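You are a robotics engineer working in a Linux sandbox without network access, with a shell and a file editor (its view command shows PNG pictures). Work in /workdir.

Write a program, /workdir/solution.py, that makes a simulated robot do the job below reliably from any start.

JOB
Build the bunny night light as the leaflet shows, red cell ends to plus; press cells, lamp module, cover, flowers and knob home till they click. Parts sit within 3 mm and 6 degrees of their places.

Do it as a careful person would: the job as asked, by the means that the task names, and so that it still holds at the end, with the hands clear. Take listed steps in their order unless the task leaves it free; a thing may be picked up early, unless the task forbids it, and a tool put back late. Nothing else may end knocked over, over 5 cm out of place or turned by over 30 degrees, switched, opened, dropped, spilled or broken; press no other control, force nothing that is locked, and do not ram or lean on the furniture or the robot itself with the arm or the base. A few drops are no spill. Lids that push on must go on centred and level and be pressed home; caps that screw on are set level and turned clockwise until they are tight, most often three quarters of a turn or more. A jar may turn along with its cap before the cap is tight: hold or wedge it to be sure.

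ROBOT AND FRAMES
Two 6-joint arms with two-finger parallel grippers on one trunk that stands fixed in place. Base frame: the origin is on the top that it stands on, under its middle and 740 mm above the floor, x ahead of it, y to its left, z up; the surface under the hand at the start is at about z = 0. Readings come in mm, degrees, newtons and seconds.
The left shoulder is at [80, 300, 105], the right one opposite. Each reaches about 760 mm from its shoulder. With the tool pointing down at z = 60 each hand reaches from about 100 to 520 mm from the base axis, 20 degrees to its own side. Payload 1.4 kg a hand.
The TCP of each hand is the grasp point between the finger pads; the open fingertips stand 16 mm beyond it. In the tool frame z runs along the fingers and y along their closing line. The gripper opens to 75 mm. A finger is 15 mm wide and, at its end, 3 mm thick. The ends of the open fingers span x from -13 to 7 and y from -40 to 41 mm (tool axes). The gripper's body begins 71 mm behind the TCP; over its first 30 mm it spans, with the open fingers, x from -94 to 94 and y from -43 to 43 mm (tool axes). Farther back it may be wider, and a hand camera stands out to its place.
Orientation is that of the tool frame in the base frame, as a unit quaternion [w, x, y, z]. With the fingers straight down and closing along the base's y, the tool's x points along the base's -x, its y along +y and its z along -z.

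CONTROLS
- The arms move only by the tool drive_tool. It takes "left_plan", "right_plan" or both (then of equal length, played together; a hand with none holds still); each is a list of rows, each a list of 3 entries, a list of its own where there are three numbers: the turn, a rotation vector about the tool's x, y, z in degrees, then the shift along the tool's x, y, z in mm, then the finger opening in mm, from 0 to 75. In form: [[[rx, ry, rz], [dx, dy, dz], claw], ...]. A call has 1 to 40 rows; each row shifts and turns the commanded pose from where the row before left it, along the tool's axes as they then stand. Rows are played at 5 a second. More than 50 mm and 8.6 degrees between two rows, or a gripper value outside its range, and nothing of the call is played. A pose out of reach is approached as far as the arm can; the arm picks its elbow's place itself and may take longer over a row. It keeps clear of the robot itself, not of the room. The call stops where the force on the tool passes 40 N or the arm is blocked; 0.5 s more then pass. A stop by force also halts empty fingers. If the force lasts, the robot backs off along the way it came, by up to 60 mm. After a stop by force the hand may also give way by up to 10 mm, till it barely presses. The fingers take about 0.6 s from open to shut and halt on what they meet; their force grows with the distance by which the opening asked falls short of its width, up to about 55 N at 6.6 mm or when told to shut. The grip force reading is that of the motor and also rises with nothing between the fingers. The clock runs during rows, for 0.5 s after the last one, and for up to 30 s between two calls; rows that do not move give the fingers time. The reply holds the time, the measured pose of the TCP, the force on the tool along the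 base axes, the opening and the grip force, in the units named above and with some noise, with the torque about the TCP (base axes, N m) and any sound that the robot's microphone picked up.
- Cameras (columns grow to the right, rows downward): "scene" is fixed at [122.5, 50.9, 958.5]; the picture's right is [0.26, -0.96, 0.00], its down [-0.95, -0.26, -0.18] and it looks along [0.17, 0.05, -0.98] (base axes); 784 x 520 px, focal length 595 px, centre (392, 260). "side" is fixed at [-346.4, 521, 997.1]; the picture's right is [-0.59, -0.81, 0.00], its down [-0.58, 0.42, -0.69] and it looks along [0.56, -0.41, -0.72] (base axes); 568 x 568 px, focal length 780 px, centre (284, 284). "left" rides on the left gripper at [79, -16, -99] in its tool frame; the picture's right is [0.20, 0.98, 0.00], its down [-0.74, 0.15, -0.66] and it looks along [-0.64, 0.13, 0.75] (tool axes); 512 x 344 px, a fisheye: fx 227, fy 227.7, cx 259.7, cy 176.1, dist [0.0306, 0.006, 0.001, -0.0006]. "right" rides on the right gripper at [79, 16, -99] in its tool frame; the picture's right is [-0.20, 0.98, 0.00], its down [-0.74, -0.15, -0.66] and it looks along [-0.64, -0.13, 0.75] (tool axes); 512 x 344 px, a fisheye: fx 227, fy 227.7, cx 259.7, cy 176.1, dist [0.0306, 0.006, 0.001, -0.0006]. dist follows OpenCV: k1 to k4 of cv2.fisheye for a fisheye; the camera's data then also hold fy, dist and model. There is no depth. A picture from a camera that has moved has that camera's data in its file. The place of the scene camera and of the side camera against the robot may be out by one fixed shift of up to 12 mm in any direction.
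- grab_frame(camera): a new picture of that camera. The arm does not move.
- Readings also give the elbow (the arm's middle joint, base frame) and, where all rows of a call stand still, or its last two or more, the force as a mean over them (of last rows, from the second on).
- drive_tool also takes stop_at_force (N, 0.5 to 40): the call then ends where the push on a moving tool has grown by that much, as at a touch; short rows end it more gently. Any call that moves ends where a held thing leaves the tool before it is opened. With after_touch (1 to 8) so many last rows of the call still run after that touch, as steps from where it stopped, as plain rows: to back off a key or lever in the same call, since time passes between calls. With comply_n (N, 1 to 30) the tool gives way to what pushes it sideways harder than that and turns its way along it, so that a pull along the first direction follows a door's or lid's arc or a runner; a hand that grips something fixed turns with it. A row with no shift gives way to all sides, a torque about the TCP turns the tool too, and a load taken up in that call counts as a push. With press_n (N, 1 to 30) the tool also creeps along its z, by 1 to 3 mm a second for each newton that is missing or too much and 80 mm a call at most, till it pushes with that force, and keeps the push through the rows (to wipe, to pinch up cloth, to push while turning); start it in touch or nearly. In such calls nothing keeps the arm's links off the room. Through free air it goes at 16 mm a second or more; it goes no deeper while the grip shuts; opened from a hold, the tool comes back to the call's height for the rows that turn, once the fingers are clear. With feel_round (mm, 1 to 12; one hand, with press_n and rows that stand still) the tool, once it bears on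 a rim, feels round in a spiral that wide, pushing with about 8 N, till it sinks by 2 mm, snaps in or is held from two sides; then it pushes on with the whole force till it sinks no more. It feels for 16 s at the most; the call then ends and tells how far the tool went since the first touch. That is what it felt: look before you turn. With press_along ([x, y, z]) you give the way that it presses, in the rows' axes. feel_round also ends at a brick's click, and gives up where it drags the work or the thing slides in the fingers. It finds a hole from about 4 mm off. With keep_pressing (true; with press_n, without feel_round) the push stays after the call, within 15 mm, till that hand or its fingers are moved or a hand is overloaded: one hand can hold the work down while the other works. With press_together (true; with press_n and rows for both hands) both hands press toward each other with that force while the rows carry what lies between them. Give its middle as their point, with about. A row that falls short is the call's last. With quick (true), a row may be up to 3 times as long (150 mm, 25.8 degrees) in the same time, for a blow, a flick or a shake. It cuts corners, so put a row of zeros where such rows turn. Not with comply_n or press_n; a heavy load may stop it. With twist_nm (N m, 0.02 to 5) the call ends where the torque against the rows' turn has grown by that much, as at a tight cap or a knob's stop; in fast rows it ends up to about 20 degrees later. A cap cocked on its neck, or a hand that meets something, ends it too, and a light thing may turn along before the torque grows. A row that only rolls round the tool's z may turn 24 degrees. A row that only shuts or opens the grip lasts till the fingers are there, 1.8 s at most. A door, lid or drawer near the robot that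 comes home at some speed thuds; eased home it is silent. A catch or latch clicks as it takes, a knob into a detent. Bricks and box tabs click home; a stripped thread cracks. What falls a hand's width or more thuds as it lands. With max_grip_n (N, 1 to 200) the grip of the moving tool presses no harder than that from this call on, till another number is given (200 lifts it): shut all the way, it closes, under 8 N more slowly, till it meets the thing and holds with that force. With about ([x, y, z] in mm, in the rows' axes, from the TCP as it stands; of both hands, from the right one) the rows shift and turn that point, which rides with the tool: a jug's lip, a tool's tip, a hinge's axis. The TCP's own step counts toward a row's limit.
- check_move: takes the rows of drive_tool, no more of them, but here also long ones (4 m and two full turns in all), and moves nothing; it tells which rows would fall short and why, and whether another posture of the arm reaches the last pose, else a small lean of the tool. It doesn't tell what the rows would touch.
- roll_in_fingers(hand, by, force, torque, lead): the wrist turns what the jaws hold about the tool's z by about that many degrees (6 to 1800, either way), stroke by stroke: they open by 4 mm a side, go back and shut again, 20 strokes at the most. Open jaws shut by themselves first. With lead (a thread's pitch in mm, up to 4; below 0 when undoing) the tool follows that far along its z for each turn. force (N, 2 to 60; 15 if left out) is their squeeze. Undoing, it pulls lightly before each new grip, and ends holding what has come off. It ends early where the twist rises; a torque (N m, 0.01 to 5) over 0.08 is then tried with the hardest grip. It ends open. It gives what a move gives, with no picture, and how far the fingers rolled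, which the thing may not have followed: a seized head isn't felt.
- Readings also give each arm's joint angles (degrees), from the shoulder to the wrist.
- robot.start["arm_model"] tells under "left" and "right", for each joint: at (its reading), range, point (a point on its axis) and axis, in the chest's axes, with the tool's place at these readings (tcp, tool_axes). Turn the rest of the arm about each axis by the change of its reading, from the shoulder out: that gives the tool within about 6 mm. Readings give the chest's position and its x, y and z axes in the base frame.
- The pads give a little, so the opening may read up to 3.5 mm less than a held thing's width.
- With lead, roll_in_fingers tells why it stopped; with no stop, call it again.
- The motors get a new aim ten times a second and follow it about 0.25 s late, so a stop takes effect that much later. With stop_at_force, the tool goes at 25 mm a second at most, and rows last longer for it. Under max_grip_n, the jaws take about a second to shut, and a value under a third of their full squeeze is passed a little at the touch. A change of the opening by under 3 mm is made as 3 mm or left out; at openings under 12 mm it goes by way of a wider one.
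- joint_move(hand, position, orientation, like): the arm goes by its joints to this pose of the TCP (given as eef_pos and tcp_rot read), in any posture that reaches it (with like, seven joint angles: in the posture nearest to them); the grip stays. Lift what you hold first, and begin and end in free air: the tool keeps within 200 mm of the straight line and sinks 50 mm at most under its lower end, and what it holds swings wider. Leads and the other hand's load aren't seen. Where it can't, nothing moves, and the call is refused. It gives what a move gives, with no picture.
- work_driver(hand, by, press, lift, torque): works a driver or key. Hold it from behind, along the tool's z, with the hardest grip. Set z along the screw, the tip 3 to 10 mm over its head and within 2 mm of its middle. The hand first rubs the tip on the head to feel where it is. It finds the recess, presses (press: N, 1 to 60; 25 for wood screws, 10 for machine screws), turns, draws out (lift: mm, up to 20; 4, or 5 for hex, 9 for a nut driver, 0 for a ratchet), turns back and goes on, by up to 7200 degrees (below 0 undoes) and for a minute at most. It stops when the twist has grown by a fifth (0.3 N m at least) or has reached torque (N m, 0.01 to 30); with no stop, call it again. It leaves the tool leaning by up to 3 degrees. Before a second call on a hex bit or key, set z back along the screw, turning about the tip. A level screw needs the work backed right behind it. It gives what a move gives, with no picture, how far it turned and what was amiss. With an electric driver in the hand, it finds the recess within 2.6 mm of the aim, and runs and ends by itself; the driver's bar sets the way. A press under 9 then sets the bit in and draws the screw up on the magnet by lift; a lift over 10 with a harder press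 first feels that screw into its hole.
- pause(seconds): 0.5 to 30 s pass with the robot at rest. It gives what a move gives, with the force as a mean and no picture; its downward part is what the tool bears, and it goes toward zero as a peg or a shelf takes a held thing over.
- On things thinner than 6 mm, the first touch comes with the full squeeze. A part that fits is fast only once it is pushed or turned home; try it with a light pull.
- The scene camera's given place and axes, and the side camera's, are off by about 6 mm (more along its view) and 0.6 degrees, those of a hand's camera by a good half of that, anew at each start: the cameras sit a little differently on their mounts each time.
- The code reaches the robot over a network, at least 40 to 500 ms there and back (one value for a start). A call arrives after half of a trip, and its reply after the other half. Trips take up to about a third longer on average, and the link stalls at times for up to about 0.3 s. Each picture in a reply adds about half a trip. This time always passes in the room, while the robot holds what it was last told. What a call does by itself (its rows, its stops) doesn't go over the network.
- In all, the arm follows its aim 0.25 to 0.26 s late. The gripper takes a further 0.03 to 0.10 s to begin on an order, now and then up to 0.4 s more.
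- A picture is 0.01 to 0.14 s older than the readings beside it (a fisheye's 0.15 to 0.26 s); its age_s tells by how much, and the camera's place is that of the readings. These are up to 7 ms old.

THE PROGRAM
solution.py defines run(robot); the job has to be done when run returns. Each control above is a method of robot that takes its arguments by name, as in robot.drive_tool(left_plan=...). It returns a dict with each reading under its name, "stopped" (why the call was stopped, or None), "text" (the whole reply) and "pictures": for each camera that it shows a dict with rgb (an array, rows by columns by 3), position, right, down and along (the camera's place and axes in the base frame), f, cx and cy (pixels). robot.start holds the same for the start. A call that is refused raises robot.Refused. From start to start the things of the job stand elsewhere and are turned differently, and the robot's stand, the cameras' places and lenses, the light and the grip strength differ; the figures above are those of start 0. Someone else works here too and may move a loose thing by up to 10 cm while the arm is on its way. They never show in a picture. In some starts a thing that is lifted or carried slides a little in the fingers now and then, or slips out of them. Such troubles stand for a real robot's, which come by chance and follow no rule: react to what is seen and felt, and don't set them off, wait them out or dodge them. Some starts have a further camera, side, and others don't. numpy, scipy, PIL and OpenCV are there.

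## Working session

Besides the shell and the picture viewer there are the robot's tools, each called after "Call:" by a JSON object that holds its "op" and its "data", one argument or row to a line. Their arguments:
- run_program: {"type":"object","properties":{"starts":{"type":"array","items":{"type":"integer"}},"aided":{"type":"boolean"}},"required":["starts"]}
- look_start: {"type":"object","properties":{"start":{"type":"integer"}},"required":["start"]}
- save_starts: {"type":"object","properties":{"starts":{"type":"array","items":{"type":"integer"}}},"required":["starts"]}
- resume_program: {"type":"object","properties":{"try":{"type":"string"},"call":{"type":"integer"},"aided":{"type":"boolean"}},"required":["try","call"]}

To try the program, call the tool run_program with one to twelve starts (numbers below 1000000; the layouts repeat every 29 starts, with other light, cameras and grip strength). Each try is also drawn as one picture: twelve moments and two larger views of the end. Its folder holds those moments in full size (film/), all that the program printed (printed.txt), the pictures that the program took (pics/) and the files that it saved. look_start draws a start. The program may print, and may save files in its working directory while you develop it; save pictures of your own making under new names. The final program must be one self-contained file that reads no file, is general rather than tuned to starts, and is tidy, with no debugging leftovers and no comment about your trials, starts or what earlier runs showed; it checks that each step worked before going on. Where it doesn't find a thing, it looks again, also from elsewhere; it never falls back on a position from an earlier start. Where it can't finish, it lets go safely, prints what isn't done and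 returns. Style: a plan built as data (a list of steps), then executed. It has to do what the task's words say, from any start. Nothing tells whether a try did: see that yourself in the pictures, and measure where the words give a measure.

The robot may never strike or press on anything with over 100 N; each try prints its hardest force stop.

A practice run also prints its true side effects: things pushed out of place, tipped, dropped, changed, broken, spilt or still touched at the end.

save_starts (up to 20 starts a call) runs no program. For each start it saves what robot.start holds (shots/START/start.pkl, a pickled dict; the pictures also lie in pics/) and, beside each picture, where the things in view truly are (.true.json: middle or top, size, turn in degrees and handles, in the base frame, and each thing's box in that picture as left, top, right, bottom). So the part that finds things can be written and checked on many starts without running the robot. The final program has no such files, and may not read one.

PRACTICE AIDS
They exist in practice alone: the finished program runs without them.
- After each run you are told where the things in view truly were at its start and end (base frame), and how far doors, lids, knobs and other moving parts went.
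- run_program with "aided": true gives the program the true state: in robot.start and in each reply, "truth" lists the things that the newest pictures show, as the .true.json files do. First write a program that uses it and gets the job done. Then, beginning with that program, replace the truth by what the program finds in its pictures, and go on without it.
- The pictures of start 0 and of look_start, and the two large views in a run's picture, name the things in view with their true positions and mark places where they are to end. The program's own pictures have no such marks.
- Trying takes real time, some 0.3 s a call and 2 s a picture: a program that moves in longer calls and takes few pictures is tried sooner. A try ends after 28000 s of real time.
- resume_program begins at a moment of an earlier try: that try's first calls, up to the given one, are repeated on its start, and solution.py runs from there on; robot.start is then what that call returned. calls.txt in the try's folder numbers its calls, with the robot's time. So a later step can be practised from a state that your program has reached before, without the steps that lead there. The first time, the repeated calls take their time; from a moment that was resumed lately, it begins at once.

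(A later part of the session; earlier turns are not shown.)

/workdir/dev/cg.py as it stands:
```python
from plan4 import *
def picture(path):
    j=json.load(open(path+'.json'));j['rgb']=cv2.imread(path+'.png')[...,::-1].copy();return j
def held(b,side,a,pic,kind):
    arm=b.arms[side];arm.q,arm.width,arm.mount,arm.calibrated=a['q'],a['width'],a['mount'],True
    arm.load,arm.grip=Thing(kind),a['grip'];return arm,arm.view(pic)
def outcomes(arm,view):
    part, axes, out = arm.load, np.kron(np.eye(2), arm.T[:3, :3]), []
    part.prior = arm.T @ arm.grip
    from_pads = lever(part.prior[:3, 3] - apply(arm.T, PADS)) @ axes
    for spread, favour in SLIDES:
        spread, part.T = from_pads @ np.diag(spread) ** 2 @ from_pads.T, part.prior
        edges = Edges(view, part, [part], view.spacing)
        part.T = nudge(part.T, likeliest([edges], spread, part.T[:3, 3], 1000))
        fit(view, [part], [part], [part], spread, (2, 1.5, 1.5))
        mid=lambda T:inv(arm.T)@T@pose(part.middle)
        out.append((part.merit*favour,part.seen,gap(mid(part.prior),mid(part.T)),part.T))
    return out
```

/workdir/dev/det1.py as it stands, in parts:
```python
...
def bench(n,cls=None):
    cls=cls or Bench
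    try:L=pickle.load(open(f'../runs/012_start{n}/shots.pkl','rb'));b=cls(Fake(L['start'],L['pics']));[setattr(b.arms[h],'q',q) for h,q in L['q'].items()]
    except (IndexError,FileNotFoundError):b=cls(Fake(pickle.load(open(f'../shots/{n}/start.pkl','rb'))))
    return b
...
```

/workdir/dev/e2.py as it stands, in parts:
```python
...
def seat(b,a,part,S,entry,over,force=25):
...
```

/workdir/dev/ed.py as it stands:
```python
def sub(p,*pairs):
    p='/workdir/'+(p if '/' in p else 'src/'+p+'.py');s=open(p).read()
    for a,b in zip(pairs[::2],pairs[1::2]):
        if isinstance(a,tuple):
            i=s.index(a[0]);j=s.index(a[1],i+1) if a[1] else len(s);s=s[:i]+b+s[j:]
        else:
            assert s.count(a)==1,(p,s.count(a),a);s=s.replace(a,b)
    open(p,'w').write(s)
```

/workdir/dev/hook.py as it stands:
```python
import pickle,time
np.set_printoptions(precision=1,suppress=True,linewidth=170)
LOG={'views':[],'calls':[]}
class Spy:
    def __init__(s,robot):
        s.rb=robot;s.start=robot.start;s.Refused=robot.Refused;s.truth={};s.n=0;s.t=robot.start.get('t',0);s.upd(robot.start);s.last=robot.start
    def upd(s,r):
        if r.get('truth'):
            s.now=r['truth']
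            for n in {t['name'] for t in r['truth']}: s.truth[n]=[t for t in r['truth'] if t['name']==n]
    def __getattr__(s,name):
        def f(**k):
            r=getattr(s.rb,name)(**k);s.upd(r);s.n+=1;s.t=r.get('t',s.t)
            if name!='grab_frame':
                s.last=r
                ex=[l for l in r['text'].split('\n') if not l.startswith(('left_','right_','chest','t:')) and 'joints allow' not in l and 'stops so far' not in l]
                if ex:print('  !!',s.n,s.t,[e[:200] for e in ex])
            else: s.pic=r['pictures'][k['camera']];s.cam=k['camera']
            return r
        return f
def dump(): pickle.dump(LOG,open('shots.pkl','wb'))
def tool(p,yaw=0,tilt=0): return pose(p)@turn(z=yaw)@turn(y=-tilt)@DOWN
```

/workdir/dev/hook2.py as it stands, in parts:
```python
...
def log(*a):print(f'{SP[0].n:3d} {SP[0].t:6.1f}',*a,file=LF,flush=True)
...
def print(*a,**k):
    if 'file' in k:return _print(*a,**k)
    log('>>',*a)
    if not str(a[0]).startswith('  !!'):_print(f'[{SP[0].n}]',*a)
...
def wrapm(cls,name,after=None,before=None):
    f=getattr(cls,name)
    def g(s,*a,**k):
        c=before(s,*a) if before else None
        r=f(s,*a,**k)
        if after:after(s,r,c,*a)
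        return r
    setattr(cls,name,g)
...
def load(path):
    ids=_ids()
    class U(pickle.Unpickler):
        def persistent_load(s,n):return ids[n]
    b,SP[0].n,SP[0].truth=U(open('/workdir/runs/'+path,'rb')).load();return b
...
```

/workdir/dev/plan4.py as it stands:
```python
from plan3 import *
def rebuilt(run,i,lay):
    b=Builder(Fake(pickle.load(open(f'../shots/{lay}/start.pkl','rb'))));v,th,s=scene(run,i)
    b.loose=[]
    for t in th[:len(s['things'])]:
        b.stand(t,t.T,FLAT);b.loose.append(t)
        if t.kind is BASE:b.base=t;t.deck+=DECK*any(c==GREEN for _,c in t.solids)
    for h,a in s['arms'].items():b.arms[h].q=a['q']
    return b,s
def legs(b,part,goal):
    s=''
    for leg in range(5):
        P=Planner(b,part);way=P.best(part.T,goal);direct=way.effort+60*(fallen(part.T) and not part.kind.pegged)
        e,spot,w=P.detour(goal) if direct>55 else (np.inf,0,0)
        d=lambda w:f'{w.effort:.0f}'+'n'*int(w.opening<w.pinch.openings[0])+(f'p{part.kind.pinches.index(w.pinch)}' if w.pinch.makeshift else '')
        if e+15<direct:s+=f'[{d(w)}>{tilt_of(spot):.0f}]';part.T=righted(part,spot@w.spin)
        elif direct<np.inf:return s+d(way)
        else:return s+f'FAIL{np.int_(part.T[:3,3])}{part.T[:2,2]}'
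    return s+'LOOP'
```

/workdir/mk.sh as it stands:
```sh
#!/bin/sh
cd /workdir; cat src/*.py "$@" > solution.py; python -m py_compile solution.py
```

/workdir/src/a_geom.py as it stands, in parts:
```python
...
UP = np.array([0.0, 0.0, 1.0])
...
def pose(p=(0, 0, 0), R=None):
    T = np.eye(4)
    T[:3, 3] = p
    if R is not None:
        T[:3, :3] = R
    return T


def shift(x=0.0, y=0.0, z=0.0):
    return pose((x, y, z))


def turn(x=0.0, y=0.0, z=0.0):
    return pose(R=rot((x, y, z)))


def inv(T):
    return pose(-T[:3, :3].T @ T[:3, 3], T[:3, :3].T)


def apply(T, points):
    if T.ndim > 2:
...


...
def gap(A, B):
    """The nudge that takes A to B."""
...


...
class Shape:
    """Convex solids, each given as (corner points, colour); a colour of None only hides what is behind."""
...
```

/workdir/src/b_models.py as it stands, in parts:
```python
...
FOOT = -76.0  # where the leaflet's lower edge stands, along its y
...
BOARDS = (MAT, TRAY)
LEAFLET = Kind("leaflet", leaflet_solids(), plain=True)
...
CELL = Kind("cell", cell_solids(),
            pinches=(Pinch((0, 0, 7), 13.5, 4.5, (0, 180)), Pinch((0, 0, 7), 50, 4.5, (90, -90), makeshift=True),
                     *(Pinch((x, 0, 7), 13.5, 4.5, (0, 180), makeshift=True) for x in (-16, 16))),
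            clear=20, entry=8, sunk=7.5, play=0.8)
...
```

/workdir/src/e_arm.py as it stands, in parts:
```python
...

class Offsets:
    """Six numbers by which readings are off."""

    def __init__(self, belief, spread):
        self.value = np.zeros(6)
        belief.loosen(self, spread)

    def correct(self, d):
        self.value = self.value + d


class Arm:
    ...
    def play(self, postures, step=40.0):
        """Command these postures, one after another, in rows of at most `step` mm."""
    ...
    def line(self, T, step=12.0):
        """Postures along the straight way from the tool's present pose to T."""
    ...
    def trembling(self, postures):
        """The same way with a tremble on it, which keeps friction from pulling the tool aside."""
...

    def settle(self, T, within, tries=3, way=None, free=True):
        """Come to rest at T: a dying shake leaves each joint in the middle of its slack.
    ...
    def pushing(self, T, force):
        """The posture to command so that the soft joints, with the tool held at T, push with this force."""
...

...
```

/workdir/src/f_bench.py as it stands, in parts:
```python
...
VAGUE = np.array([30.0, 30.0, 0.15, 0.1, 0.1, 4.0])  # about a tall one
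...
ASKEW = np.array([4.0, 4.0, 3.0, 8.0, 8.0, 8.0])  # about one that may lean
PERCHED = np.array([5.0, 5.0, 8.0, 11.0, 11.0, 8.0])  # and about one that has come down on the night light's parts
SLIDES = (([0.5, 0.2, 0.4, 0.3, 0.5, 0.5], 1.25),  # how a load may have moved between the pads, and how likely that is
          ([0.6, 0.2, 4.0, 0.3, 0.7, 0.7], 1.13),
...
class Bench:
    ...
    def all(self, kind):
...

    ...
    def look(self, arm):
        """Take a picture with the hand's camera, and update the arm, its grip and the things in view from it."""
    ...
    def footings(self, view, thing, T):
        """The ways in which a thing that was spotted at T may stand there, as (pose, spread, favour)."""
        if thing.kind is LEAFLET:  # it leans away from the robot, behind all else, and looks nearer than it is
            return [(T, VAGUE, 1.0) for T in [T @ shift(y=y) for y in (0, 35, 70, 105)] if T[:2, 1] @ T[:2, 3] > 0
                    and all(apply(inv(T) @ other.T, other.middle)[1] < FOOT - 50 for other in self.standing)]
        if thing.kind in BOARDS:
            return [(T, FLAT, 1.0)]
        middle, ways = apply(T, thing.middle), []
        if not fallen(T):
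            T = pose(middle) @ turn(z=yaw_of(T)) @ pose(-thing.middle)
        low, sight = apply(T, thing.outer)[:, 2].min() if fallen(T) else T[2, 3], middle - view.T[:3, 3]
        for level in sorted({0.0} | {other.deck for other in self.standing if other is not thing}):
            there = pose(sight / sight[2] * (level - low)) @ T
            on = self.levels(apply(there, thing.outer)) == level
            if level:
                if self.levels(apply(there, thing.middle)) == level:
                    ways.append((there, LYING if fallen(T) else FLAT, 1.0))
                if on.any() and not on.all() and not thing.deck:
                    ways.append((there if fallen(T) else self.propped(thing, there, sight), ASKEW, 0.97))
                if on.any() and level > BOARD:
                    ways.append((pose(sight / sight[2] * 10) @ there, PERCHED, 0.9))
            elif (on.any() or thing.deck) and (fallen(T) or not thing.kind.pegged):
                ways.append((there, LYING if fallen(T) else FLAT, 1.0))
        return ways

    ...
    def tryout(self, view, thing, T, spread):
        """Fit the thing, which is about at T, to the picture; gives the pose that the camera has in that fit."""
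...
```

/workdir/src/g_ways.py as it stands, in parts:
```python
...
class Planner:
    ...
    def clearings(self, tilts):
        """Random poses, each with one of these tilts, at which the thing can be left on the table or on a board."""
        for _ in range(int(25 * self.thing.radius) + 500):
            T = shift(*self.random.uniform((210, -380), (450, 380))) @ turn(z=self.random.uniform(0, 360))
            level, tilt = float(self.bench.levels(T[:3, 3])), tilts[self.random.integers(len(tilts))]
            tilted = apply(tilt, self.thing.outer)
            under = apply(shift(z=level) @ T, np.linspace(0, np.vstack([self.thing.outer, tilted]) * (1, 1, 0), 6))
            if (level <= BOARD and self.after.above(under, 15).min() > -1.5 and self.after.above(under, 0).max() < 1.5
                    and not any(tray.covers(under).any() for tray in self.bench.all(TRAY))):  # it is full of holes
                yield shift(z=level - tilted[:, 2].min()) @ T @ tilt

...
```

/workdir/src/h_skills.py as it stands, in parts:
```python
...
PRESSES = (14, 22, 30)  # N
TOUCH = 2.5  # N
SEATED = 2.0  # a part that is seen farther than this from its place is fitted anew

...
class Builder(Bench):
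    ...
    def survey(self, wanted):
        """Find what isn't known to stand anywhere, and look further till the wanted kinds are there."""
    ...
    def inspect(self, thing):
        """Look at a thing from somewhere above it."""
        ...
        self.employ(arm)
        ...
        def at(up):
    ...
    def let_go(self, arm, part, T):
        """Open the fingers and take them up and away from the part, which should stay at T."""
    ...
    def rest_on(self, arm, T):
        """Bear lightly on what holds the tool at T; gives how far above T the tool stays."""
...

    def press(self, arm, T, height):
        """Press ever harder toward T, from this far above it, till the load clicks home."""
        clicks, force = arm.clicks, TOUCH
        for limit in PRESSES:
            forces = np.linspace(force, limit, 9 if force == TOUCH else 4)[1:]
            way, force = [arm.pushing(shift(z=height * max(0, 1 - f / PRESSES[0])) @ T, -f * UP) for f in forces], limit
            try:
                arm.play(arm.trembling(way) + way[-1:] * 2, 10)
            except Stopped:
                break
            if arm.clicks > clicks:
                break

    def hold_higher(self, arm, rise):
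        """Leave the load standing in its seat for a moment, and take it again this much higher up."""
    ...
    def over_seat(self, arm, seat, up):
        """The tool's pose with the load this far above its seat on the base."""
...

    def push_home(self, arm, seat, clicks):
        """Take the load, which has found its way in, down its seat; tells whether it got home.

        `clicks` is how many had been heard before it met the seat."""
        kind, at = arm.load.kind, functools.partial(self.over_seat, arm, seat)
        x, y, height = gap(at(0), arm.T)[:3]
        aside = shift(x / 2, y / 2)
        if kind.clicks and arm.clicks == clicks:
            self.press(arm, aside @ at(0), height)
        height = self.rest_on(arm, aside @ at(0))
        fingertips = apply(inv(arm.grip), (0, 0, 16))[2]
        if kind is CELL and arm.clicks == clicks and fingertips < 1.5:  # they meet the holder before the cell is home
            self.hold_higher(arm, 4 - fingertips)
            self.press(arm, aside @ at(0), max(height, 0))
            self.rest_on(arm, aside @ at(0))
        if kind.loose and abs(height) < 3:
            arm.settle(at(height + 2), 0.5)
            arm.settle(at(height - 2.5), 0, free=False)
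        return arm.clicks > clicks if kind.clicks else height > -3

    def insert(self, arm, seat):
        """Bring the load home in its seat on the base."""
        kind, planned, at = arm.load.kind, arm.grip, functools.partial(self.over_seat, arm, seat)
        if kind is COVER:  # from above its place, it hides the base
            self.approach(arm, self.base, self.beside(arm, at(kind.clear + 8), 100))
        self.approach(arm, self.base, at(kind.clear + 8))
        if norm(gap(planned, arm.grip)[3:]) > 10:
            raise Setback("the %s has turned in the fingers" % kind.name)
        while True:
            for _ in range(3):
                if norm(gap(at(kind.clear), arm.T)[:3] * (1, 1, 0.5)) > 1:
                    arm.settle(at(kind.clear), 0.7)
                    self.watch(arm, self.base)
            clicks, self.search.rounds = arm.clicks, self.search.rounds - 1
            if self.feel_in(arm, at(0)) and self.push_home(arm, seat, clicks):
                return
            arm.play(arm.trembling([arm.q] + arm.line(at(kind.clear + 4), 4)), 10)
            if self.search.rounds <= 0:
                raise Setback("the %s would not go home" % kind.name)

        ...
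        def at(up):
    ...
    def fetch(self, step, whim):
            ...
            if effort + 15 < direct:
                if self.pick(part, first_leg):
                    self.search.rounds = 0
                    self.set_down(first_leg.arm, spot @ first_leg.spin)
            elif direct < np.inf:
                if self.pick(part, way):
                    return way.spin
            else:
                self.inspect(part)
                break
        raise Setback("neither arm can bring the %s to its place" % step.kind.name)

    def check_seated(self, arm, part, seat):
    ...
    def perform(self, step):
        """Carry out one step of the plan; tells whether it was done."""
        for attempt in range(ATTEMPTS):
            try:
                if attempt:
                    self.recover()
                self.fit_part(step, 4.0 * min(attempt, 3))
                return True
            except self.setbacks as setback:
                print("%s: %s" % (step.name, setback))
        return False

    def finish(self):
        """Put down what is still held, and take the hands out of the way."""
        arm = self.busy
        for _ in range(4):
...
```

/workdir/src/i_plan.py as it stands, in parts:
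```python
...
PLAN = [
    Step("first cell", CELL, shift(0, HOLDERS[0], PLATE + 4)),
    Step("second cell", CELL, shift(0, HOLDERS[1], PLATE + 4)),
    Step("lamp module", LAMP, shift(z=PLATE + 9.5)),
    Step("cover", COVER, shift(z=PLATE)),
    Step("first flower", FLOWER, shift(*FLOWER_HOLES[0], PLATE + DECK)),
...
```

```bash
cd /workdir && dev/q <<'E'
from ed import *
sub('f_bench','''            return [(T, VAGUE, 1.0) for T in [T @ shift(y=y) for y in (0, 35, 70, 105)] if T[:2, 1] @ T[:2, 3] > 0
                    and all(apply(inv(T) @ other.T, other.middle)[1] < FOOT - 50 for other in self.standing)]
''','''            fronts = [np.zeros(3)] + [other.T[:3, 3] for other in self.standing if other.kind in BOARDS]
            return [(there, VAGUE, 1.0) for there in (T @ shift(y=y) for y in (0, 35, 70, 105))
                    if apply(inv(there), fronts)[:, 1].max() < FOOT - 80]
''')
from cg import *
np.set_printoptions(precision=1)
b,s=rebuilt('053_start267',10,267);a=s['arms']['left'];seat=PLAN[1].seat
for n in (49,75,80,83,98,101):
    arm,v=held(b,'left',a,picture(f'../runs/052_start267/pics/{n:03d}_left'),CELL)
    arm.offsets.value*=0;b.belief.P*=.05
    v.screens.append((Shape([(points, None) for points, _ in arm.load.solids]), inv(arm.mount) @ arm.grip))
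    T=arm.T@arm.grip@inv(seat);b.standing=[];t0=time.time()
    for sp in(PERCHED,PERCHED*(1,1,1.5,1.5,1.5,.5)):
        g=copy.copy(b.base);b.tryout(v,g,T,sp);print(n,g.sighted,round(g.seen,2),gap(g.T@seat,arm.T@arm.grip),end='  ')
    print(round(time.time()-t0,1))
E
```

```text
49 True 0.89 [ 0.3  1.5 18.5  0.1 -0.2  0.3]  49 True 0.89 [ 0.3  1.2 18.6  0.1 -0.3  0.3]  0.2
75 True 0.9 [ 0.4  1.4 19.6  0.1 -0.2  0.8]  75 True 0.88 [ 0.4  1.3 19.6  0.1 -0.2  0.8]  0.2
80 True 0.88 [ 1.5  3.4 25.3  9.5 -7.2  3.2]  80 True 0.88 [ 1.5  3.4 25.3  9.5 -7.2  3.2]  0.2
83 True 0.88 [ 2.   3.8 25.4  9.7 -7.4  3. ]  83 True 0.88 [ 2.   3.8 25.5  9.7 -7.3  3. ]  0.2
98 True 0.73 [  3.    2.2   6.3   2.5 -15.4   2.6]  98 True 0.74 [  3.    2.2   6.3   2.5 -15.4   2.6]  0.2
101 False 0.28 [ 6.3  1.1 12.3  1.7 -5.5 -1. ]  101 True 0.72 [  5.8   1.1   8.9  -8.  -27.7   2.9]  0.2
```

```bash
cd /workdir && dev/q <<'E'
from ed import *
sub('e_arm','''class Offsets:
''','''class Jammed(Exception):
    """A part will go neither into its seat nor out of it."""


class Offsets:
''')
sub('f_bench','''PERCHED = np.array([5.0, 5.0, 8.0, 11.0, 11.0, 8.0])  # and about one that has come down on the night light's parts
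''','''PERCHED = np.array([5.0, 5.0, 8.0, 11.0, 11.0, 8.0])  # about one that has come down on the night light's parts
HANGING = np.array([5.0, 5.0, 12.0, 16.0, 16.0, 4.0])  # and about the base when it hangs from a load
''')
sub('g_ways','''            T = shift(*self.random.uniform((210, -380), (450, 380))) @ turn(z=self.random.uniform(0, 360))
''','''            T = shift(*self.random.uniform((210, -380), (450, 380))) @ turn(z=self.random.uniform(0, 360))
            if any((inv(leaflet.T) @ T)[1, 3] > FOOT - 30 for leaflet in self.bench.all(LEAFLET)):
                continue  # a wall may run behind it
''')
sub('h_skills',
'''    def press(self, arm, T, height):
        """Press ever harder toward T, from this far above it, till the load clicks home."""
        clicks, force = arm.clicks, TOUCH
        for limit in PRESSES:
            forces = np.linspace(force, limit, 9 if force == TOUCH else 4)[1:]
            way, force = [arm.pushing(shift(z=height * max(0, 1 - f / PRESSES[0])) @ T, -f * UP) for f in forces], limit
''','''    def press(self, arm, T, height, along=-UP, limits=PRESSES):
        """Press ever harder toward T, from this far above it, till the load clicks home."""
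        clicks = arm.clicks
        for force, limit in zip((TOUCH, *limits), limits):
            forces = np.linspace(force, limit, 9 if force == TOUCH else 4)[1:]
            way = [arm.pushing(shift(z=height * max(0, 1 - f / limits[0])) @ T, f * along) for f in forces]
''',
'''    def push_home(self, arm, seat, clicks):
''','''    def work_in(self, arm, seat, height):
        """Press anew on a cell that has not clicked: with room under the fingertips, then on each of its ends."""
        clicks, fingertips = arm.clicks, apply(inv(arm.grip), (0, 0, 16))[2]
        if fingertips < 1.5:
            self.hold_higher(arm, 4 - fingertips)
            self.press(arm, self.over_seat(arm, seat, 0), max(height, 0))
            height = self.rest_on(arm, self.over_seat(arm, seat, 0))
        for end in (1, -1):
            if arm.clicks == clicks and height < 4.5:
                tipped = self.over_seat(arm, seat @ shift(z=7) @ turn(y=8 * end) @ shift(z=-7), 0)
                self.press(arm, tipped, max(height, 0), -UP - 0.2 * end * self.base.T[:3, 0])
                self.rest_on(arm, tipped)

    def push_home(self, arm, seat, clicks):
''',
('''        fingertips = apply(inv(arm.grip), (0, 0, 16))[2]
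        if kind is CELL''','''        if kind.loose and'''),'''        if kind is CELL and arm.clicks == clicks:
            self.work_in(arm, seat, height)
''',
'''    def insert(self, arm, seat):
''','''    def back_out(self, arm, seat):
        """Lift the load out of its seat; where the base comes up with it, put both down again and tell so."""
        down, base = arm.T, self.base
        arm.play(arm.trembling([arm.q] + arm.line(self.over_seat(arm, seat, arm.load.kind.clear + 6), 4)), 10)
        view, T = self.look(arm), base.T
        if not base.sighted:
            self.tryout(view, base, arm.T @ arm.grip @ inv(seat), HANGING)
        hangs, base.T = base.sighted and (base.T @ seat)[2, 3] > seat[2, 3] + 8, T
        if hangs:
            arm.play(arm.trembling(arm.line(down, 2)), 10)
        return not hangs

    def insert(self, arm, seat):
''',
'''            arm.play(arm.trembling([arm.q] + arm.line(at(kind.clear + 4), 4)), 10)
            if self.search''','''            if not self.back_out(arm, seat):
                self.press(arm, at(0), 0, limits=(*PRESSES, UTMOST))
                self.rest_on(arm, at(0))
                if arm.clicks > clicks:
                    return
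                self.let_go(arm, arm.load, self.base.T @ seat)
                raise Jammed("the %s sticks in its seat without a click" % kind.name)
            if self.search''',
'''TOUCH = 2.5  # N
''','''UTMOST = 37  # N, on a part that sticks in its seat
TOUCH = 2.5  # N
''',
'''                print("%s: %s" % (step.name, setback))
        return False
''','''                print("%s: %s" % (step.name, setback))
            except Jammed as jam:
                print("%s: %s" % (step.name, jam))
                break
        return False
''',
'''                self.inspect(part)
                break
''','''                self.inspect(part)
                self.survey(wanted)
                break
''',
'"""Lift the load out of its seat; where the base comes up with it, put both down again and tell so."""','"""Lift the load out of its seat; tells whether it came free. If the base comes along, both go down again."""')
E
cat > dev/hook3.py <<'E'
# forced: a false pitch in the belief about the cell's grip
del PLAN[2:]
MODE={'n':0}
_ins=Builder.insert;_cg=Bench.check_grip;_wi=Builder.work_in
def ins(b,arm,seat):
    if not getattr(arm.load,'fooled',0):
        arm.load.fooled=1;MODE['n']+=1;m=pose(apply(arm.grip,arm.load.middle));a=(-13,13)[MODE['n']%2]
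        arm.grip=m@turn(y=a)@inv(m)@arm.grip;log('FOOL',a)
    return _ins(b,arm,seat)
Builder.insert=ins
Bench.check_grip=lambda b,arm,v:_cg(b,arm,v) if b.search.rounds<4 else None
CELL.sunk=13
wrapm(Builder,'back_out',lambda b,r,c,*a:log('  back out',r))
E
./mk.sh dev/hook.py dev/hook2.py dev/hook3.py
```

```text
(no output)
```

Call:
{"op": "run_program", "data": {
  "starts": [267,270],
  "aided": true
}}

```text
start 267: the program ran to its end; ended at 169 s after 61 calls; force stops 0; side effects: none; picture: runs/060_start267/film.png
truly, at the start (base frame, mm): night light base middle [302.0, 78.0, 29.0], turned -128.0 degrees; yellow diffuser middle [174.0, -158.0, 27.0], turned -126.0 degrees; hollow bunny shade middle [312.0, 249.0, 43.0], turned 160.0 degrees; battery cell middle [173.0, -30.0, 16.0], turned -128.0 degrees; battery cell middle [208.0, -58.0, 16.0], turned -128.0 degrees; lamp module middle [126.0, -114.0, 25.0], turned -128.0 degrees; green lamp cover middle [514.0, 185.0, 32.0], turned -131.0 degrees; wooden dimmer knob middle [228.0, -118.0, 18.0], turned -128.0 degrees; pink flower peg middle [296.0, -121.0, 16.0], turned -128.0 degrees; pink flower peg middle [262.0, -164.0, 16.0], turned -128.0 degrees; pink flower peg middle [228.0, -207.0, 16.0], turned -128.0 degrees; night light cover board middle [477.0, 218.0, 5.0], turned -131.0 degrees; night light fittings board middle [198.0, -120.0, 6.0], turned -128.0 degrees; night light leaflet middle [533.0, -137.0, 133.0], turned -126.0 degrees
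truly, at the end (base frame, mm): night light base middle [302.0, 78.0, 29.0], turned -128.0 degrees; yellow diffuser middle [174.0, -158.0, 27.0], turned -126.0 degrees; hollow bunny shade middle [312.0, 249.0, 43.0], turned 160.0 degrees; battery cell middle [327.0, 59.0, 26.0], turned -128.0 degrees; battery cell middle [278.0, 97.0, 26.0], turned -128.0 degrees; lamp module middle [126.0, -114.0, 25.0], turned -128.0 degrees; green lamp cover middle [514.0, 185.0, 32.0], turned -131.0 degrees; wooden dimmer knob middle [228.0, -118.0, 18.0], turned -128.0 degrees; pink flower peg middle [297.0, -121.0, 16.0], turned -128.0 degrees; pink flower peg middle [263.0, -164.0, 16.0], turned -128.0 degrees; pink flower peg middle [229.0, -208.0, 16.0], turned -128.0 degrees; night light fittings board middle [198.0, -120.0, 6.0], turned -128.0 degrees; night light cover board middle [477.0, 218.0, 5.0], turned -131.0 degrees
[61] The night light is built.

start 270: the program ran to its end; ended at 155 s after 57 calls; force stops 0; side effects: none; picture: runs/060_start270/film.png
truly, at the start (base frame, mm): night light base middle [293.0, 50.0, 29.0], turned -81.0 degrees; yellow diffuser middle [360.0, -199.0, 27.0], turned -85.0 degrees; hollow bunny shade middle [258.0, 243.0, 47.0], turned -83.0 degrees; battery cell middle [274.0, -104.0, 16.0], turned -86.0 degrees; battery cell middle [319.0, -101.0, 16.0], turned -86.0 degrees; lamp module middle [295.0, -198.0, 25.0], turned -86.0 degrees; green lamp cover middle [396.0, 243.0, 32.0], turned 97.0 degrees; wooden dimmer knob middle [373.0, -133.0, 18.0], turned -86.0 degrees; pink flower peg middle [427.0, -89.0, 16.0], turned -86.0 degrees; pink flower peg middle [430.0, -144.0, 16.0], turned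 -86.0 degrees; pink flower peg middle [434.0, -199.0, 16.0], turned -86.0 degrees; night light cover board middle [341.0, 276.0, 5.0], turned -88.0 degrees; night light fittings board middle [353.0, -154.0, 6.0], turned -86.0 degrees; night light leaflet middle [588.0, -4.0, 133.0], turned -87.0 degrees
truly, at the end (base frame, mm): night light base middle [293.0, 50.0, 29.0], turned -82.0 degrees; yellow diffuser middle [360.0, -199.0, 27.0], turned -85.0 degrees; hollow bunny shade middle [258.0, 243.0, 47.0], turned -83.0 degrees; battery cell middle [324.0, 55.0, 26.0], turned -81.0 degrees; battery cell middle [262.0, 45.0, 26.0], turned -82.0 degrees; lamp module middle [295.0, -198.0, 25.0], turned -86.0 degrees; green lamp cover middle [396.0, 243.0, 32.0], turned 97.0 degrees; wooden dimmer knob middle [373.0, -133.0, 18.0], turned -86.0 degrees; pink flower peg middle [427.0, -89.0, 16.0], turned -86.0 degrees; pink flower peg middle [430.0, -144.0, 16.0], turned -86.0 degrees; pink flower peg middle [434.0, -199.0, 16.0], turned -86.0 degrees; night light cover board middle [341.0, 276.0, 5.0], turned -88.0 degrees; night light fittings board middle [353.0, -154.0, 6.0], turned -86.0 degrees
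[57] The night light is built.
```

```bash
cd /workdir && ./mk.sh; for r in $(ls -d runs/* | tail -2); do echo $r; grep -v "find\|look#" $r/log.txt | cut -c1-150 | sed 's/  */ /g'; done
```

```text
runs/060_start267
 3 7.4 scene#0 
 3 7.4 PICK left effort 6 tool [ 0. -0. -1.] cell [176.1 -28.1 16. ] y-128 t0 TRUE [173 -30 16] y-128 t0
 12 44.6 picked w 12.9 grip err [-0.4 -0. 0.9 0. -0. -0.1]
 12 44.6 FOOL 13
 12 44.6 INSERT base [303.2 80.4 29. ] y-128 t0 TRUE [302 78 29] y-128 t0
 24 74.6 rest -2.4 off [-0.5 0.2 5.6] ang [0.3 0.2 0. ] F [0.1, 0.4, 0.8] w 12.9
 27 81.4 press False off [-3.7 1.7 -5.1] ang [ 0.7 0.7 -0. ] F [-0.4, -1.5, 25.6] w 12.9
 28 85.2 rest -0.4 off [-0.5 -0.1 -0.4] ang [ 0.2 -0. 0.1] F [1.3, 0.0, 3.3] w 12.9
 29 88.2 >> !! 29 88.2 ['heard: snap']
 29 88.2 press True off [ 0.7 2.6 -2.2] ang [ 6.1 -4.6 0.3] F [-1.3, -0.6, 11.6] w 12.9
 30 91.3 rest -1.1 off [-0. 0.6 -1.1] ang [ 6.1 -4.8 0.1] F [0.7, 0.6, 1.2] w 12.9
 30 91.3 let go off [-0. 0.6 -1.1] ang [ 6.1 -4.8 0.1] F [0.7, 0.6, 1.2] w 12.9
 32 93.9 DONE cell [326.7 59.1 25. ] y-128 t0 TRUE [327 59 26] y-128 t3 | base [302.5 78.4 29. ] y-128 t0 TRUE [302 78 29] y-128 t0
 32 93.9 PICK left effort 2 tool [ 0. 0. -1.] cell [207.7 -56.7 16. ] y-129 t0 TRUE [208 -58 16] y-128 t0
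 40 109.9 picked w 12.9 grip err [ 1.1 -0.1 -0.2 0.4 -0.1 -0. ]
 40 109.9 FOOL -13
 40 109.9 INSERT base [302.4 78.5 29. ] y-128 t0 TRUE [302 78 29] y-128 t0
 48 130.7 rest -2.9 off [-0.8 -0.8 5.1] ang [0. 0.5 0.1] F [1.5, -1.7, 0.8] w 12.9
 51 137.2 press False off [-4.4 -0.9 -1.5] ang [-0.1 1.2 0.1] F [0.6, 0.6, 27.4] w 12.9
 52 141.0 rest 3.4 off [-0.5 -1. 3.4] ang [-0.3 -0.1 0.2] F [-0.9, 1.7, 3.6] w 12.9
 55 147.6 press False off [-1.9 2.4 -1.1] ang [ 6.5 -4.1 0.4] F [-4.8, -3.7, 26.8] w 12.9
 56 151.2 rest 4.8 off [1. 0.6 4.9] ang [ 6.1 -5.4 0.1] F [-0.7, -1.9, 5.5] w 12.9
 57 154.2 >> !! 57 154.2 ['heard: snap']
 57 154.2 press True off [-3. -3.2 -2.2] ang [-6.6 5.4 -0.3] F [0.6, 1.7, 10.7] w 12.9
 58 157.3 rest -1.0 off [-1.1 -1.2 -0.9] ang [-6.1 4.9 -0. ] F [0.0, -0.3, 3.5] w 12.9
 58 157.3 let go off [-1.1 -1.2 -0.9] ang [-6.1 4.9 -0. ] F [0.0, -0.3, 3.5] w 12.9
 60 160.1 DONE cell [278.2 99.1 25.1] y-128 t0 TRUE [278 97 26] y-128 t1 | base [302.5 79.8 29.1] y-128 t0 TRUE [302 78 29] y-128 t0
 61 168.7 >> The night light is built.
 61 168.7 cpu 18.77827013
runs/060_start270
 3 7.3 scene#0 
 3 7.3 PICK right effort 11 tool [-0. -0. -1.] cell [ 269.2 -107.7 16. ] y-86 t0 TRUE [ 274 -104 16] y-86 t0
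 12 39.2 picked w 13.0 grip err [ 1.5 0. -0.8 -0. 0.1 0.3]
 12 39.2 FOOL 13
 12 39.2 INSERT base [291.1 48.4 29. ] y-81 t0 TRUE [293 50 29] y-81 t0
 20 58.9 rest -2.9 off [-0.1 -0.3 5.1] ang [-0.2 0. 0. ] F [0.6, 0.2, 1.6] w 13.0
 23 66.2 press False off [-2.6 -2.7 -7.2] ang [-0.7 0.6 0. ] F [-0.8, 0.6, 25.7] w 13.0
 24 70.4 rest -0.2 off [ 0.1 0. -0.2] ang [ 0.1 -0.1 -0.1] F [-0.3, 0.6, 3.1] w 13.0
 27 77.6 press False off [-5. 2. -8.2] ang [7.1 1.8 0.3] F [1.3, -3.9, 25.5] w 13.0
 28 81.5 rest 0.1 off [0.2 1.3 0.2] ang [ 7.9 1. -0.2] F [-0.5, -2.0, 0.5] w 13.0
 31 89.1 >> !! 31 89.1 ['heard: snap']
 31 89.1 press True off [-1.5 -6. -5.5] ang [-9.1 -0.3 -0.1] F [-1.5, 6.8, 27.0] w 13.0
 32 93.5 rest 0.2 off [ 0.5 -1.3 0.3] ang [-7.7 -1.3 -0.3] F [1.2, 1.2, 4.6] w 13.0
 32 93.5 let go off [ 0.5 -1.3 0.3] ang [-7.7 -1.3 -0.3] F [1.2, 1.2, 4.6] w 13.0
 34 95.8 DONE cell [322.1 53.8 25.1] y-81 t0 TRUE [323 55 26] y-81 t2 | base [291.5 49. 29. ] y-81 t0 TRUE [293 50 29] y-82 t0
 34 95.8 PICK right effort 2 tool [ 0. -0. -1.] cell [ 318.8 -102.5 16. ] y-86 t0 TRUE [ 319 -101 16] y-86 t0
 40 106.5 picked w 13.0 grip err [ 0. 0. -0.5 -0.2 0.1 0.1]
 40 106.5 FOOL -13
 40 106.5 INSERT base [291.5 48.8 29. ] y-81 t0 TRUE [293 50 29] y-82 t0
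 48 126.6 rest -1.9 off [0.2 0.3 6.1] ang [ 0.1 0.3 -0.2] F [0.5, -0.4, 0.2] w 13.0
 51 134.0 press False off [-1.4 2.7 -4.7] ang [ 0.9 0.7 -0.5] F [-1.0, -0.2, 27.3] w 13.0
 52 138.0 rest 0.4 off [0.1 0.2 0.4] ang [ 0.2 0.4 -0.5] F [-0.5, 0.4, 1.4] w 13.0
 53 141.4 >> !! 53 141.4 ['heard: snap']
 53 141.4 press True off [-1.9 4. -1.9] ang [8.3 1.3 0. ] F [0.9, -0.4, 12.2] w 13.0
 54 144.3 rest -0.4 off [ 0.4 1.6 -0.4] ang [ 8. 1.2 -0.1] F [0.3, 1.3, 2.3] w 13.0
 54 144.3 let go off [ 0.4 1.6 -0.4] ang [ 8. 1.2 -0.1] F [0.3, 1.3, 2.3] w 13.0
 56 146.7 DONE cell [260. 45.3 25. ] y-81 t0 TRUE [262 45 26] y-82 t2 | base [290.7 50. 29.1] y-81 t0 TRUE [293 50 29] y-82 t0
 57 155.3 >> The night light is built.
 57 155.3 cpu 18.289270155
```

```bash
cd /workdir && cat > dev/hook4.py <<'E'
# forced: the first round fails at once; in the second the click is overlooked
_fi=Builder.feel_in;_ph=Builder.push_home
def fi(b,arm,T):
    if b.search.rounds==3:
        arm.settle(shift(z=arm.load.kind.entry+4)@T,1);return False
    return _fi(b,arm,T)
Builder.feel_in=fi
Builder.push_home=lambda b,arm,seat,c:_ph(b,arm,seat,c) and not(arm.load.kind.clicks and b.search.rounds==2)
wrapm(Builder,'back_out',lambda b,r,c,*a:log('  back out',r,b.base.seen,b.base.edges))
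E
./mk.sh dev/hook.py dev/hook2.py dev/hook4.py
```

```text
(no output)
```

Call:
{"op": "run_program", "data": {
  "starts": [267,270],
  "aided": true
}}

```text
start 267: the program ran to its end; ended at 3098 s after 1149 calls; force stops 0; side effects: none; picture: runs/061_start267/film.png
truly, at the start (base frame, mm): night light base middle [302.0, 78.0, 29.0], turned -128.0 degrees; yellow diffuser middle [174.0, -158.0, 27.0], turned -126.0 degrees; hollow bunny shade middle [312.0, 249.0, 43.0], turned 160.0 degrees; battery cell middle [173.0, -30.0, 16.0], turned -128.0 degrees; battery cell middle [208.0, -58.0, 16.0], turned -128.0 degrees; lamp module middle [126.0, -114.0, 25.0], turned -128.0 degrees; green lamp cover middle [514.0, 185.0, 32.0], turned -131.0 degrees; wooden dimmer knob middle [228.0, -118.0, 18.0], turned -128.0 degrees; pink flower peg middle [296.0, -121.0, 16.0], turned -128.0 degrees; pink flower peg middle [262.0, -164.0, 16.0], turned -128.0 degrees; pink flower peg middle [228.0, -207.0, 16.0], turned -128.0 degrees; night light cover board middle [477.0, 218.0, 5.0], turned -131.0 degrees; night light fittings board middle [198.0, -120.0, 6.0], turned -128.0 degrees; night light leaflet middle [533.0, -137.0, 133.0], turned -126.0 degrees
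truly, at the end (base frame, mm): night light base middle [307.0, 173.0, 34.0], turned -124.0 degrees; yellow diffuser middle [174.0, -158.0, 27.0], turned -126.0 degrees; hollow bunny shade middle [335.0, 306.0, 38.0], turned 100.0 degrees; battery cell middle [332.0, 156.0, 31.0], turned -124.0 degrees; battery cell middle [281.0, 190.0, 29.0], turned -124.0 degrees; lamp module middle [306.0, 173.0, 44.0], turned -125.0 degrees; green lamp cover middle [210.0, 356.0, 23.0], turned -79.0 degrees; wooden dimmer knob middle [228.0, -118.0, 18.0], turned -128.0 degrees; pink flower peg middle [297.0, -121.0, 16.0], turned -128.0 degrees; pink flower peg middle [262.0, -164.0, 16.0], turned -128.0 degrees; pink flower peg middle [228.0, -207.0, 16.0], turned -128.0 degrees; night light fittings board middle [198.0, -120.0, 6.0], turned -128.0 degrees; night light cover board middle [477.0, 219.0, 5.0], turned -131.0 degrees
[181] cover: the cover would not go home
[197] cover: the cover slipped out of the fingers
[274] cover: the cover would not go home
[360] cover: the cover would not go home
[378] cover: the cover slipped out of the fingers
[471] cover: the cover would not go home
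[567] cover: the cover would not go home
[649] cover: the cover would not go home
[731] cover: the cover would not go home
[808] cover: the cover would not go home
[898] cover: the cover would not go home
[985] cover: the cover would not go home
[1062] cover: the cover would not go home
[1140] cover: the cover would not go home
[1149] Not done: cover, first flower, second flower, third flower, knob, diffuser, bunny

start 270: the program ran to its end; ended at 2104 s after 825 calls; force stops 0; side effects: none; picture: runs/061_start270/film.png
truly, at the start (base frame, mm): night light base middle [293.0, 50.0, 29.0], turned -81.0 degrees; yellow diffuser middle [360.0, -199.0, 27.0], turned -85.0 degrees; hollow bunny shade middle [258.0, 243.0, 47.0], turned -83.0 degrees; battery cell middle [274.0, -104.0, 16.0], turned -86.0 degrees; battery cell middle [319.0, -101.0, 16.0], turned -86.0 degrees; lamp module middle [295.0, -198.0, 25.0], turned -86.0 degrees; green lamp cover middle [396.0, 243.0, 32.0], turned 97.0 degrees; wooden dimmer knob middle [373.0, -133.0, 18.0], turned -86.0 degrees; pink flower peg middle [427.0, -89.0, 16.0], turned -86.0 degrees; pink flower peg middle [430.0, -144.0, 16.0], turned -86.0 degrees; pink flower peg middle [434.0, -199.0, 16.0], turned -86.0 degrees; night light cover board middle [341.0, 276.0, 5.0], turned -88.0 degrees; night light fittings board middle [353.0, -154.0, 6.0], turned -86.0 degrees; night light leaflet middle [588.0, -4.0, 133.0], turned -87.0 degrees
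truly, at the end (base frame, mm): night light base middle [271.0, 27.0, 29.0], turned -78.0 degrees; yellow diffuser middle [364.0, -200.0, 27.0], turned -85.0 degrees; hollow bunny shade middle [258.0, 243.0, 47.0], turned -83.0 degrees; battery cell middle [301.0, 34.0, 25.0], turned -79.0 degrees; battery cell middle [241.0, 21.0, 25.0], turned -77.0 degrees; lamp module middle [272.0, 28.0, 39.0], turned 102.0 degrees; green lamp cover middle [322.0, 88.0, 42.0], turned -167.0 degrees; wooden dimmer knob middle [378.0, -133.0, 18.0], turned -87.0 degrees; pink flower peg middle [433.0, -90.0, 16.0], turned -87.0 degrees; pink flower peg middle [435.0, -145.0, 16.0], turned -87.0 degrees; pink flower peg middle [438.0, -200.0, 16.0], turned -87.0 degrees; night light cover board middle [341.0, 276.0, 5.0], turned -88.0 degrees; night light fittings board middle [358.0, -154.0, 6.0], turned -87.0 degrees
[206] cover: the cover would not go home
[304] cover: the cover would not go home
[407] cover: the cover would not go home
[513] cover: the cover would not go home
[537] cover: the base is not where it was
[544] cover: the base is not where it was
[551] cover: the base is not where it was
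[558] cover: the base is not where it was
[583] cover: the base is not where it was
[593] cover: the base is not where it was
[603] cover: the base is not where it was
[614] cover: the base is not where it was
[734] cover: the cover would not go home
[813] cover: the base is not where it was
[825] Not done: cover, first flower, second flower, third flower, knob, diffuser, bunny
```

```bash
cd /workdir && ./mk.sh; for r in $(ls -d runs/* | tail -2); do echo $r; grep "back out\|DONE\|>>" $r/log.txt | cut -c1-170 | sed 's/  */ /g;s/DONE \([a-z]*\).*| base/DONE \1/'; done
```

```text
runs/061_start267
 21 64.6 back out True 0.9223803363518758 773
 26 77.8 >> !! 26 77.8 ['heard: snap']
 30 86.9 back out False 0.920253164556962 790
 37 102.5 DONE cell [302.3 79.9 29. ] y-128 t0 TRUE [301 77 29] y-129 t0
 53 136.2 back out True 0.8955613577023499 766
 58 149.1 >> !! 58 149.1 ['heard: snap']
 62 158.2 back out False 0.838036809815951 815
 69 173.6 DONE cell [300.8 79.2 29. ] y-128 t0 TRUE [296 80 29] y-128 t0
 88 217.9 back out True 0.8294930875576036 868
 95 235.6 >> !! 95 235.6 ['heard: snap']
 98 240.8 back out True 0.8061767838125665 939
106 260.9 DONE lamp [294.5 81.1 29. ] y-129 t0 TRUE [303 169 34] y-124 t4
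127 315.4 back out True 0.9795918367346939 49
146 367.9 back out True 0.7555555555555555 45
164 417.8 back out True 1.0 47
181 465.0 back out True 1.0 47
181 465.0 >> cover: the cover would not go home
197 508.4 >> !! 197 508.4 ['stopped in row 5 (left hand): the held thing left the tool; the commanded pose is now the measured one']
197 508.4 >> cover: the cover slipped out of the fingers
219 570.9 back out True 0.0 0
235 615.6 back out True 0.0 0
255 670.5 back out True 0.9655172413793104 29
274 722.9 back out True 0.0 0
274 722.9 >> cover: the cover would not go home
303 799.0 back out True 1.0 89
321 849.2 back out True 1.0 88
340 901.8 back out True 1.0 86
360 957.1 back out True 1.0 89
360 957.1 >> cover: the cover would not go home
378 1002.1 >> !! 378 1002.1 ['stopped in row 7 (left hand): the held thing left the tool; the commanded pose is now the measured one']
378 1002.1 >> cover: the cover slipped out of the fingers
402 1069.3 back out True 0.9473684210526315 95
427 1136.6 back out True 0.63 100
449 1195.8 back out True 0.9468085106382979 94
471 1256.3 back out True 0.625 96
471 1256.3 >> cover: the cover would not go home
506 1350.4 back out True 0.9710144927536232 69
525 1404.9 back out True 1.0 68
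546 1462.7 back out True 1.0 70
567 1520.5 back out True 1.0 68
567 1520.5 >> cover: the cover would not go home
595 1598.5 back out True 1.0 48
613 1648.7 back out True 0.9787234042553191 47
630 1696.2 back out True 0.9130434782608695 46
649 1748.7 back out True 0.5869565217391305 46
649 1748.7 >> cover: the cover would not go home
677 1817.3 back out True 0.0 0
696 1870.0 back out True 0.0 0
714 1920.1 back out True 0.0 0
731 1967.6 back out True 0.0 0
731 1967.6 >> cover: the cover would not go home
756 2031.1 back out True 0.65625 96
773 2078.9 back out True 0.6907216494845361 97
791 2129.3 back out True 0.8282828282828283 99
808 2177.2 back out True 0.7419354838709677 93
808 2177.2 >> cover: the cover would not go home
841 2259.5 back out True 0.9777777777777777 90
857 2304.7 back out True 0.9772727272727273 88
875 2355.0 back out True 0.9767441860465116 86
898 2417.0 back out True 0.9662921348314607 89
898 2417.0 >> cover: the cover would not go home
925 2489.4 back out True 0.0 0
943 2539.3 back out True 0.0 0
963 2594.5 back out True 0.0 0
985 2653.7 back out True 0.0 0
985 2653.7 >> cover: the cover would not go home
1008 2715.3 back out True 0.0 0
1024 2760.2 back out True 0.0 0
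1042 2810.1 back out True 0.0 0
1062 2865.2 back out True 0.0 0
1062 2865.2 >> cover: the cover would not go home
1088 2927.2 back out True 0.9558823529411765 68
1103 2969.3 back out True 1.0 65
1122 3021.8 back out True 1.0 69
1140 3071.9 back out True 1.0 66
1140 3071.9 >> cover: the cover would not go home
1149 3097.5 >> Not done: cover, first flower, second flower, third flower, knob, diffuser, bunny
runs/061_start270
 23 62.2 back out True 0.9142857142857143 770
 29 77.7 >> !! 29 77.7 ['heard: snap']
 33 86.9 back out False 0.8790123456790123 810
 40 102.9 DONE cell [290.1 48.9 29. ] y-81 t0 TRUE [296 52 29] y-81 t0
 55 132.5 back out True 0.8813982521847691 801
 67 160.0 >> !! 67 160.0 ['heard: snap']
 71 168.8 back out False 0.7574031890660592 878
 78 184.2 DONE cell [290.5 50.4 29. ] y-81 t0 TRUE [292 53 29] y-81 t0
 94 218.6 back out True 0.8798543689320388 824
103 238.9 >> !! 103 238.9 ['heard: snap']
106 244.9 back out True 0.8762886597938144 873
114 263.0 DONE lamp [289.6 52.5 28.9] y-81 t0 TRUE [238 -23 35] y-82 t6
140 322.1 back out True 0.0 0
162 376.2 back out True 0.0 0
183 429.5 back out True 0.0 0
206 487.7 back out True 0.0 0
206 487.7 >> cover: the cover would not go home
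233 556.4 back out True 0.6595744680851063 94
259 620.5 back out True 0.7954545454545454 88
279 671.2 back out True 0.7640449438202247 89
304 733.0 back out True 0.8314606741573034 89
304 733.0 >> cover: the cover would not go home
337 814.7 back out True 0.8064516129032258 93
363 878.9 back out True 0.8876404494382022 89
386 937.1 back out True 0.9456521739130435 92
407 990.3 back out True 0.8 90
407 990.3 >> cover: the cover would not go home
439 1071.0 back out True 0.7553191489361702 94
464 1132.5 back out True 0.9310344827586207 87
492 1199.8 back out True 0.7934782608695652 92
513 1253.0 back out True 0.8023255813953488 86
513 1253.0 >> cover: the cover would not go home
537 1319.1 >> cover: the base is not where it was
544 1343.0 >> cover: the base is not where it was
551 1367.0 >> cover: the base is not where it was
558 1391.0 >> cover: the base is not where it was
583 1465.3 >> cover: the base is not where it was
593 1499.8 >> cover: the base is not where it was
603 1536.1 >> cover: the base is not where it was
614 1574.6 >> cover: the base is not where it was
654 1673.1 back out True 0.8811881188118812 101
677 1731.9 back out True 0.8787878787878788 99
703 1798.0 back out True 0.7064220183486238 109
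734 1875.0 back out True 0.7653061224489796 98
734 1875.0 >> cover: the cover would not go home
760 1938.4 back out True 0.8076923076923077 104
784 1999.3 back out True 0.8521739130434782 115
807 2057.2 back out True 0.6601941747572816 103
813 2070.9 >> cover: the base is not where it was
825 2103.5 >> Not done: cover, first flower, second flower, third flower, knob, diffuser, bunny
```

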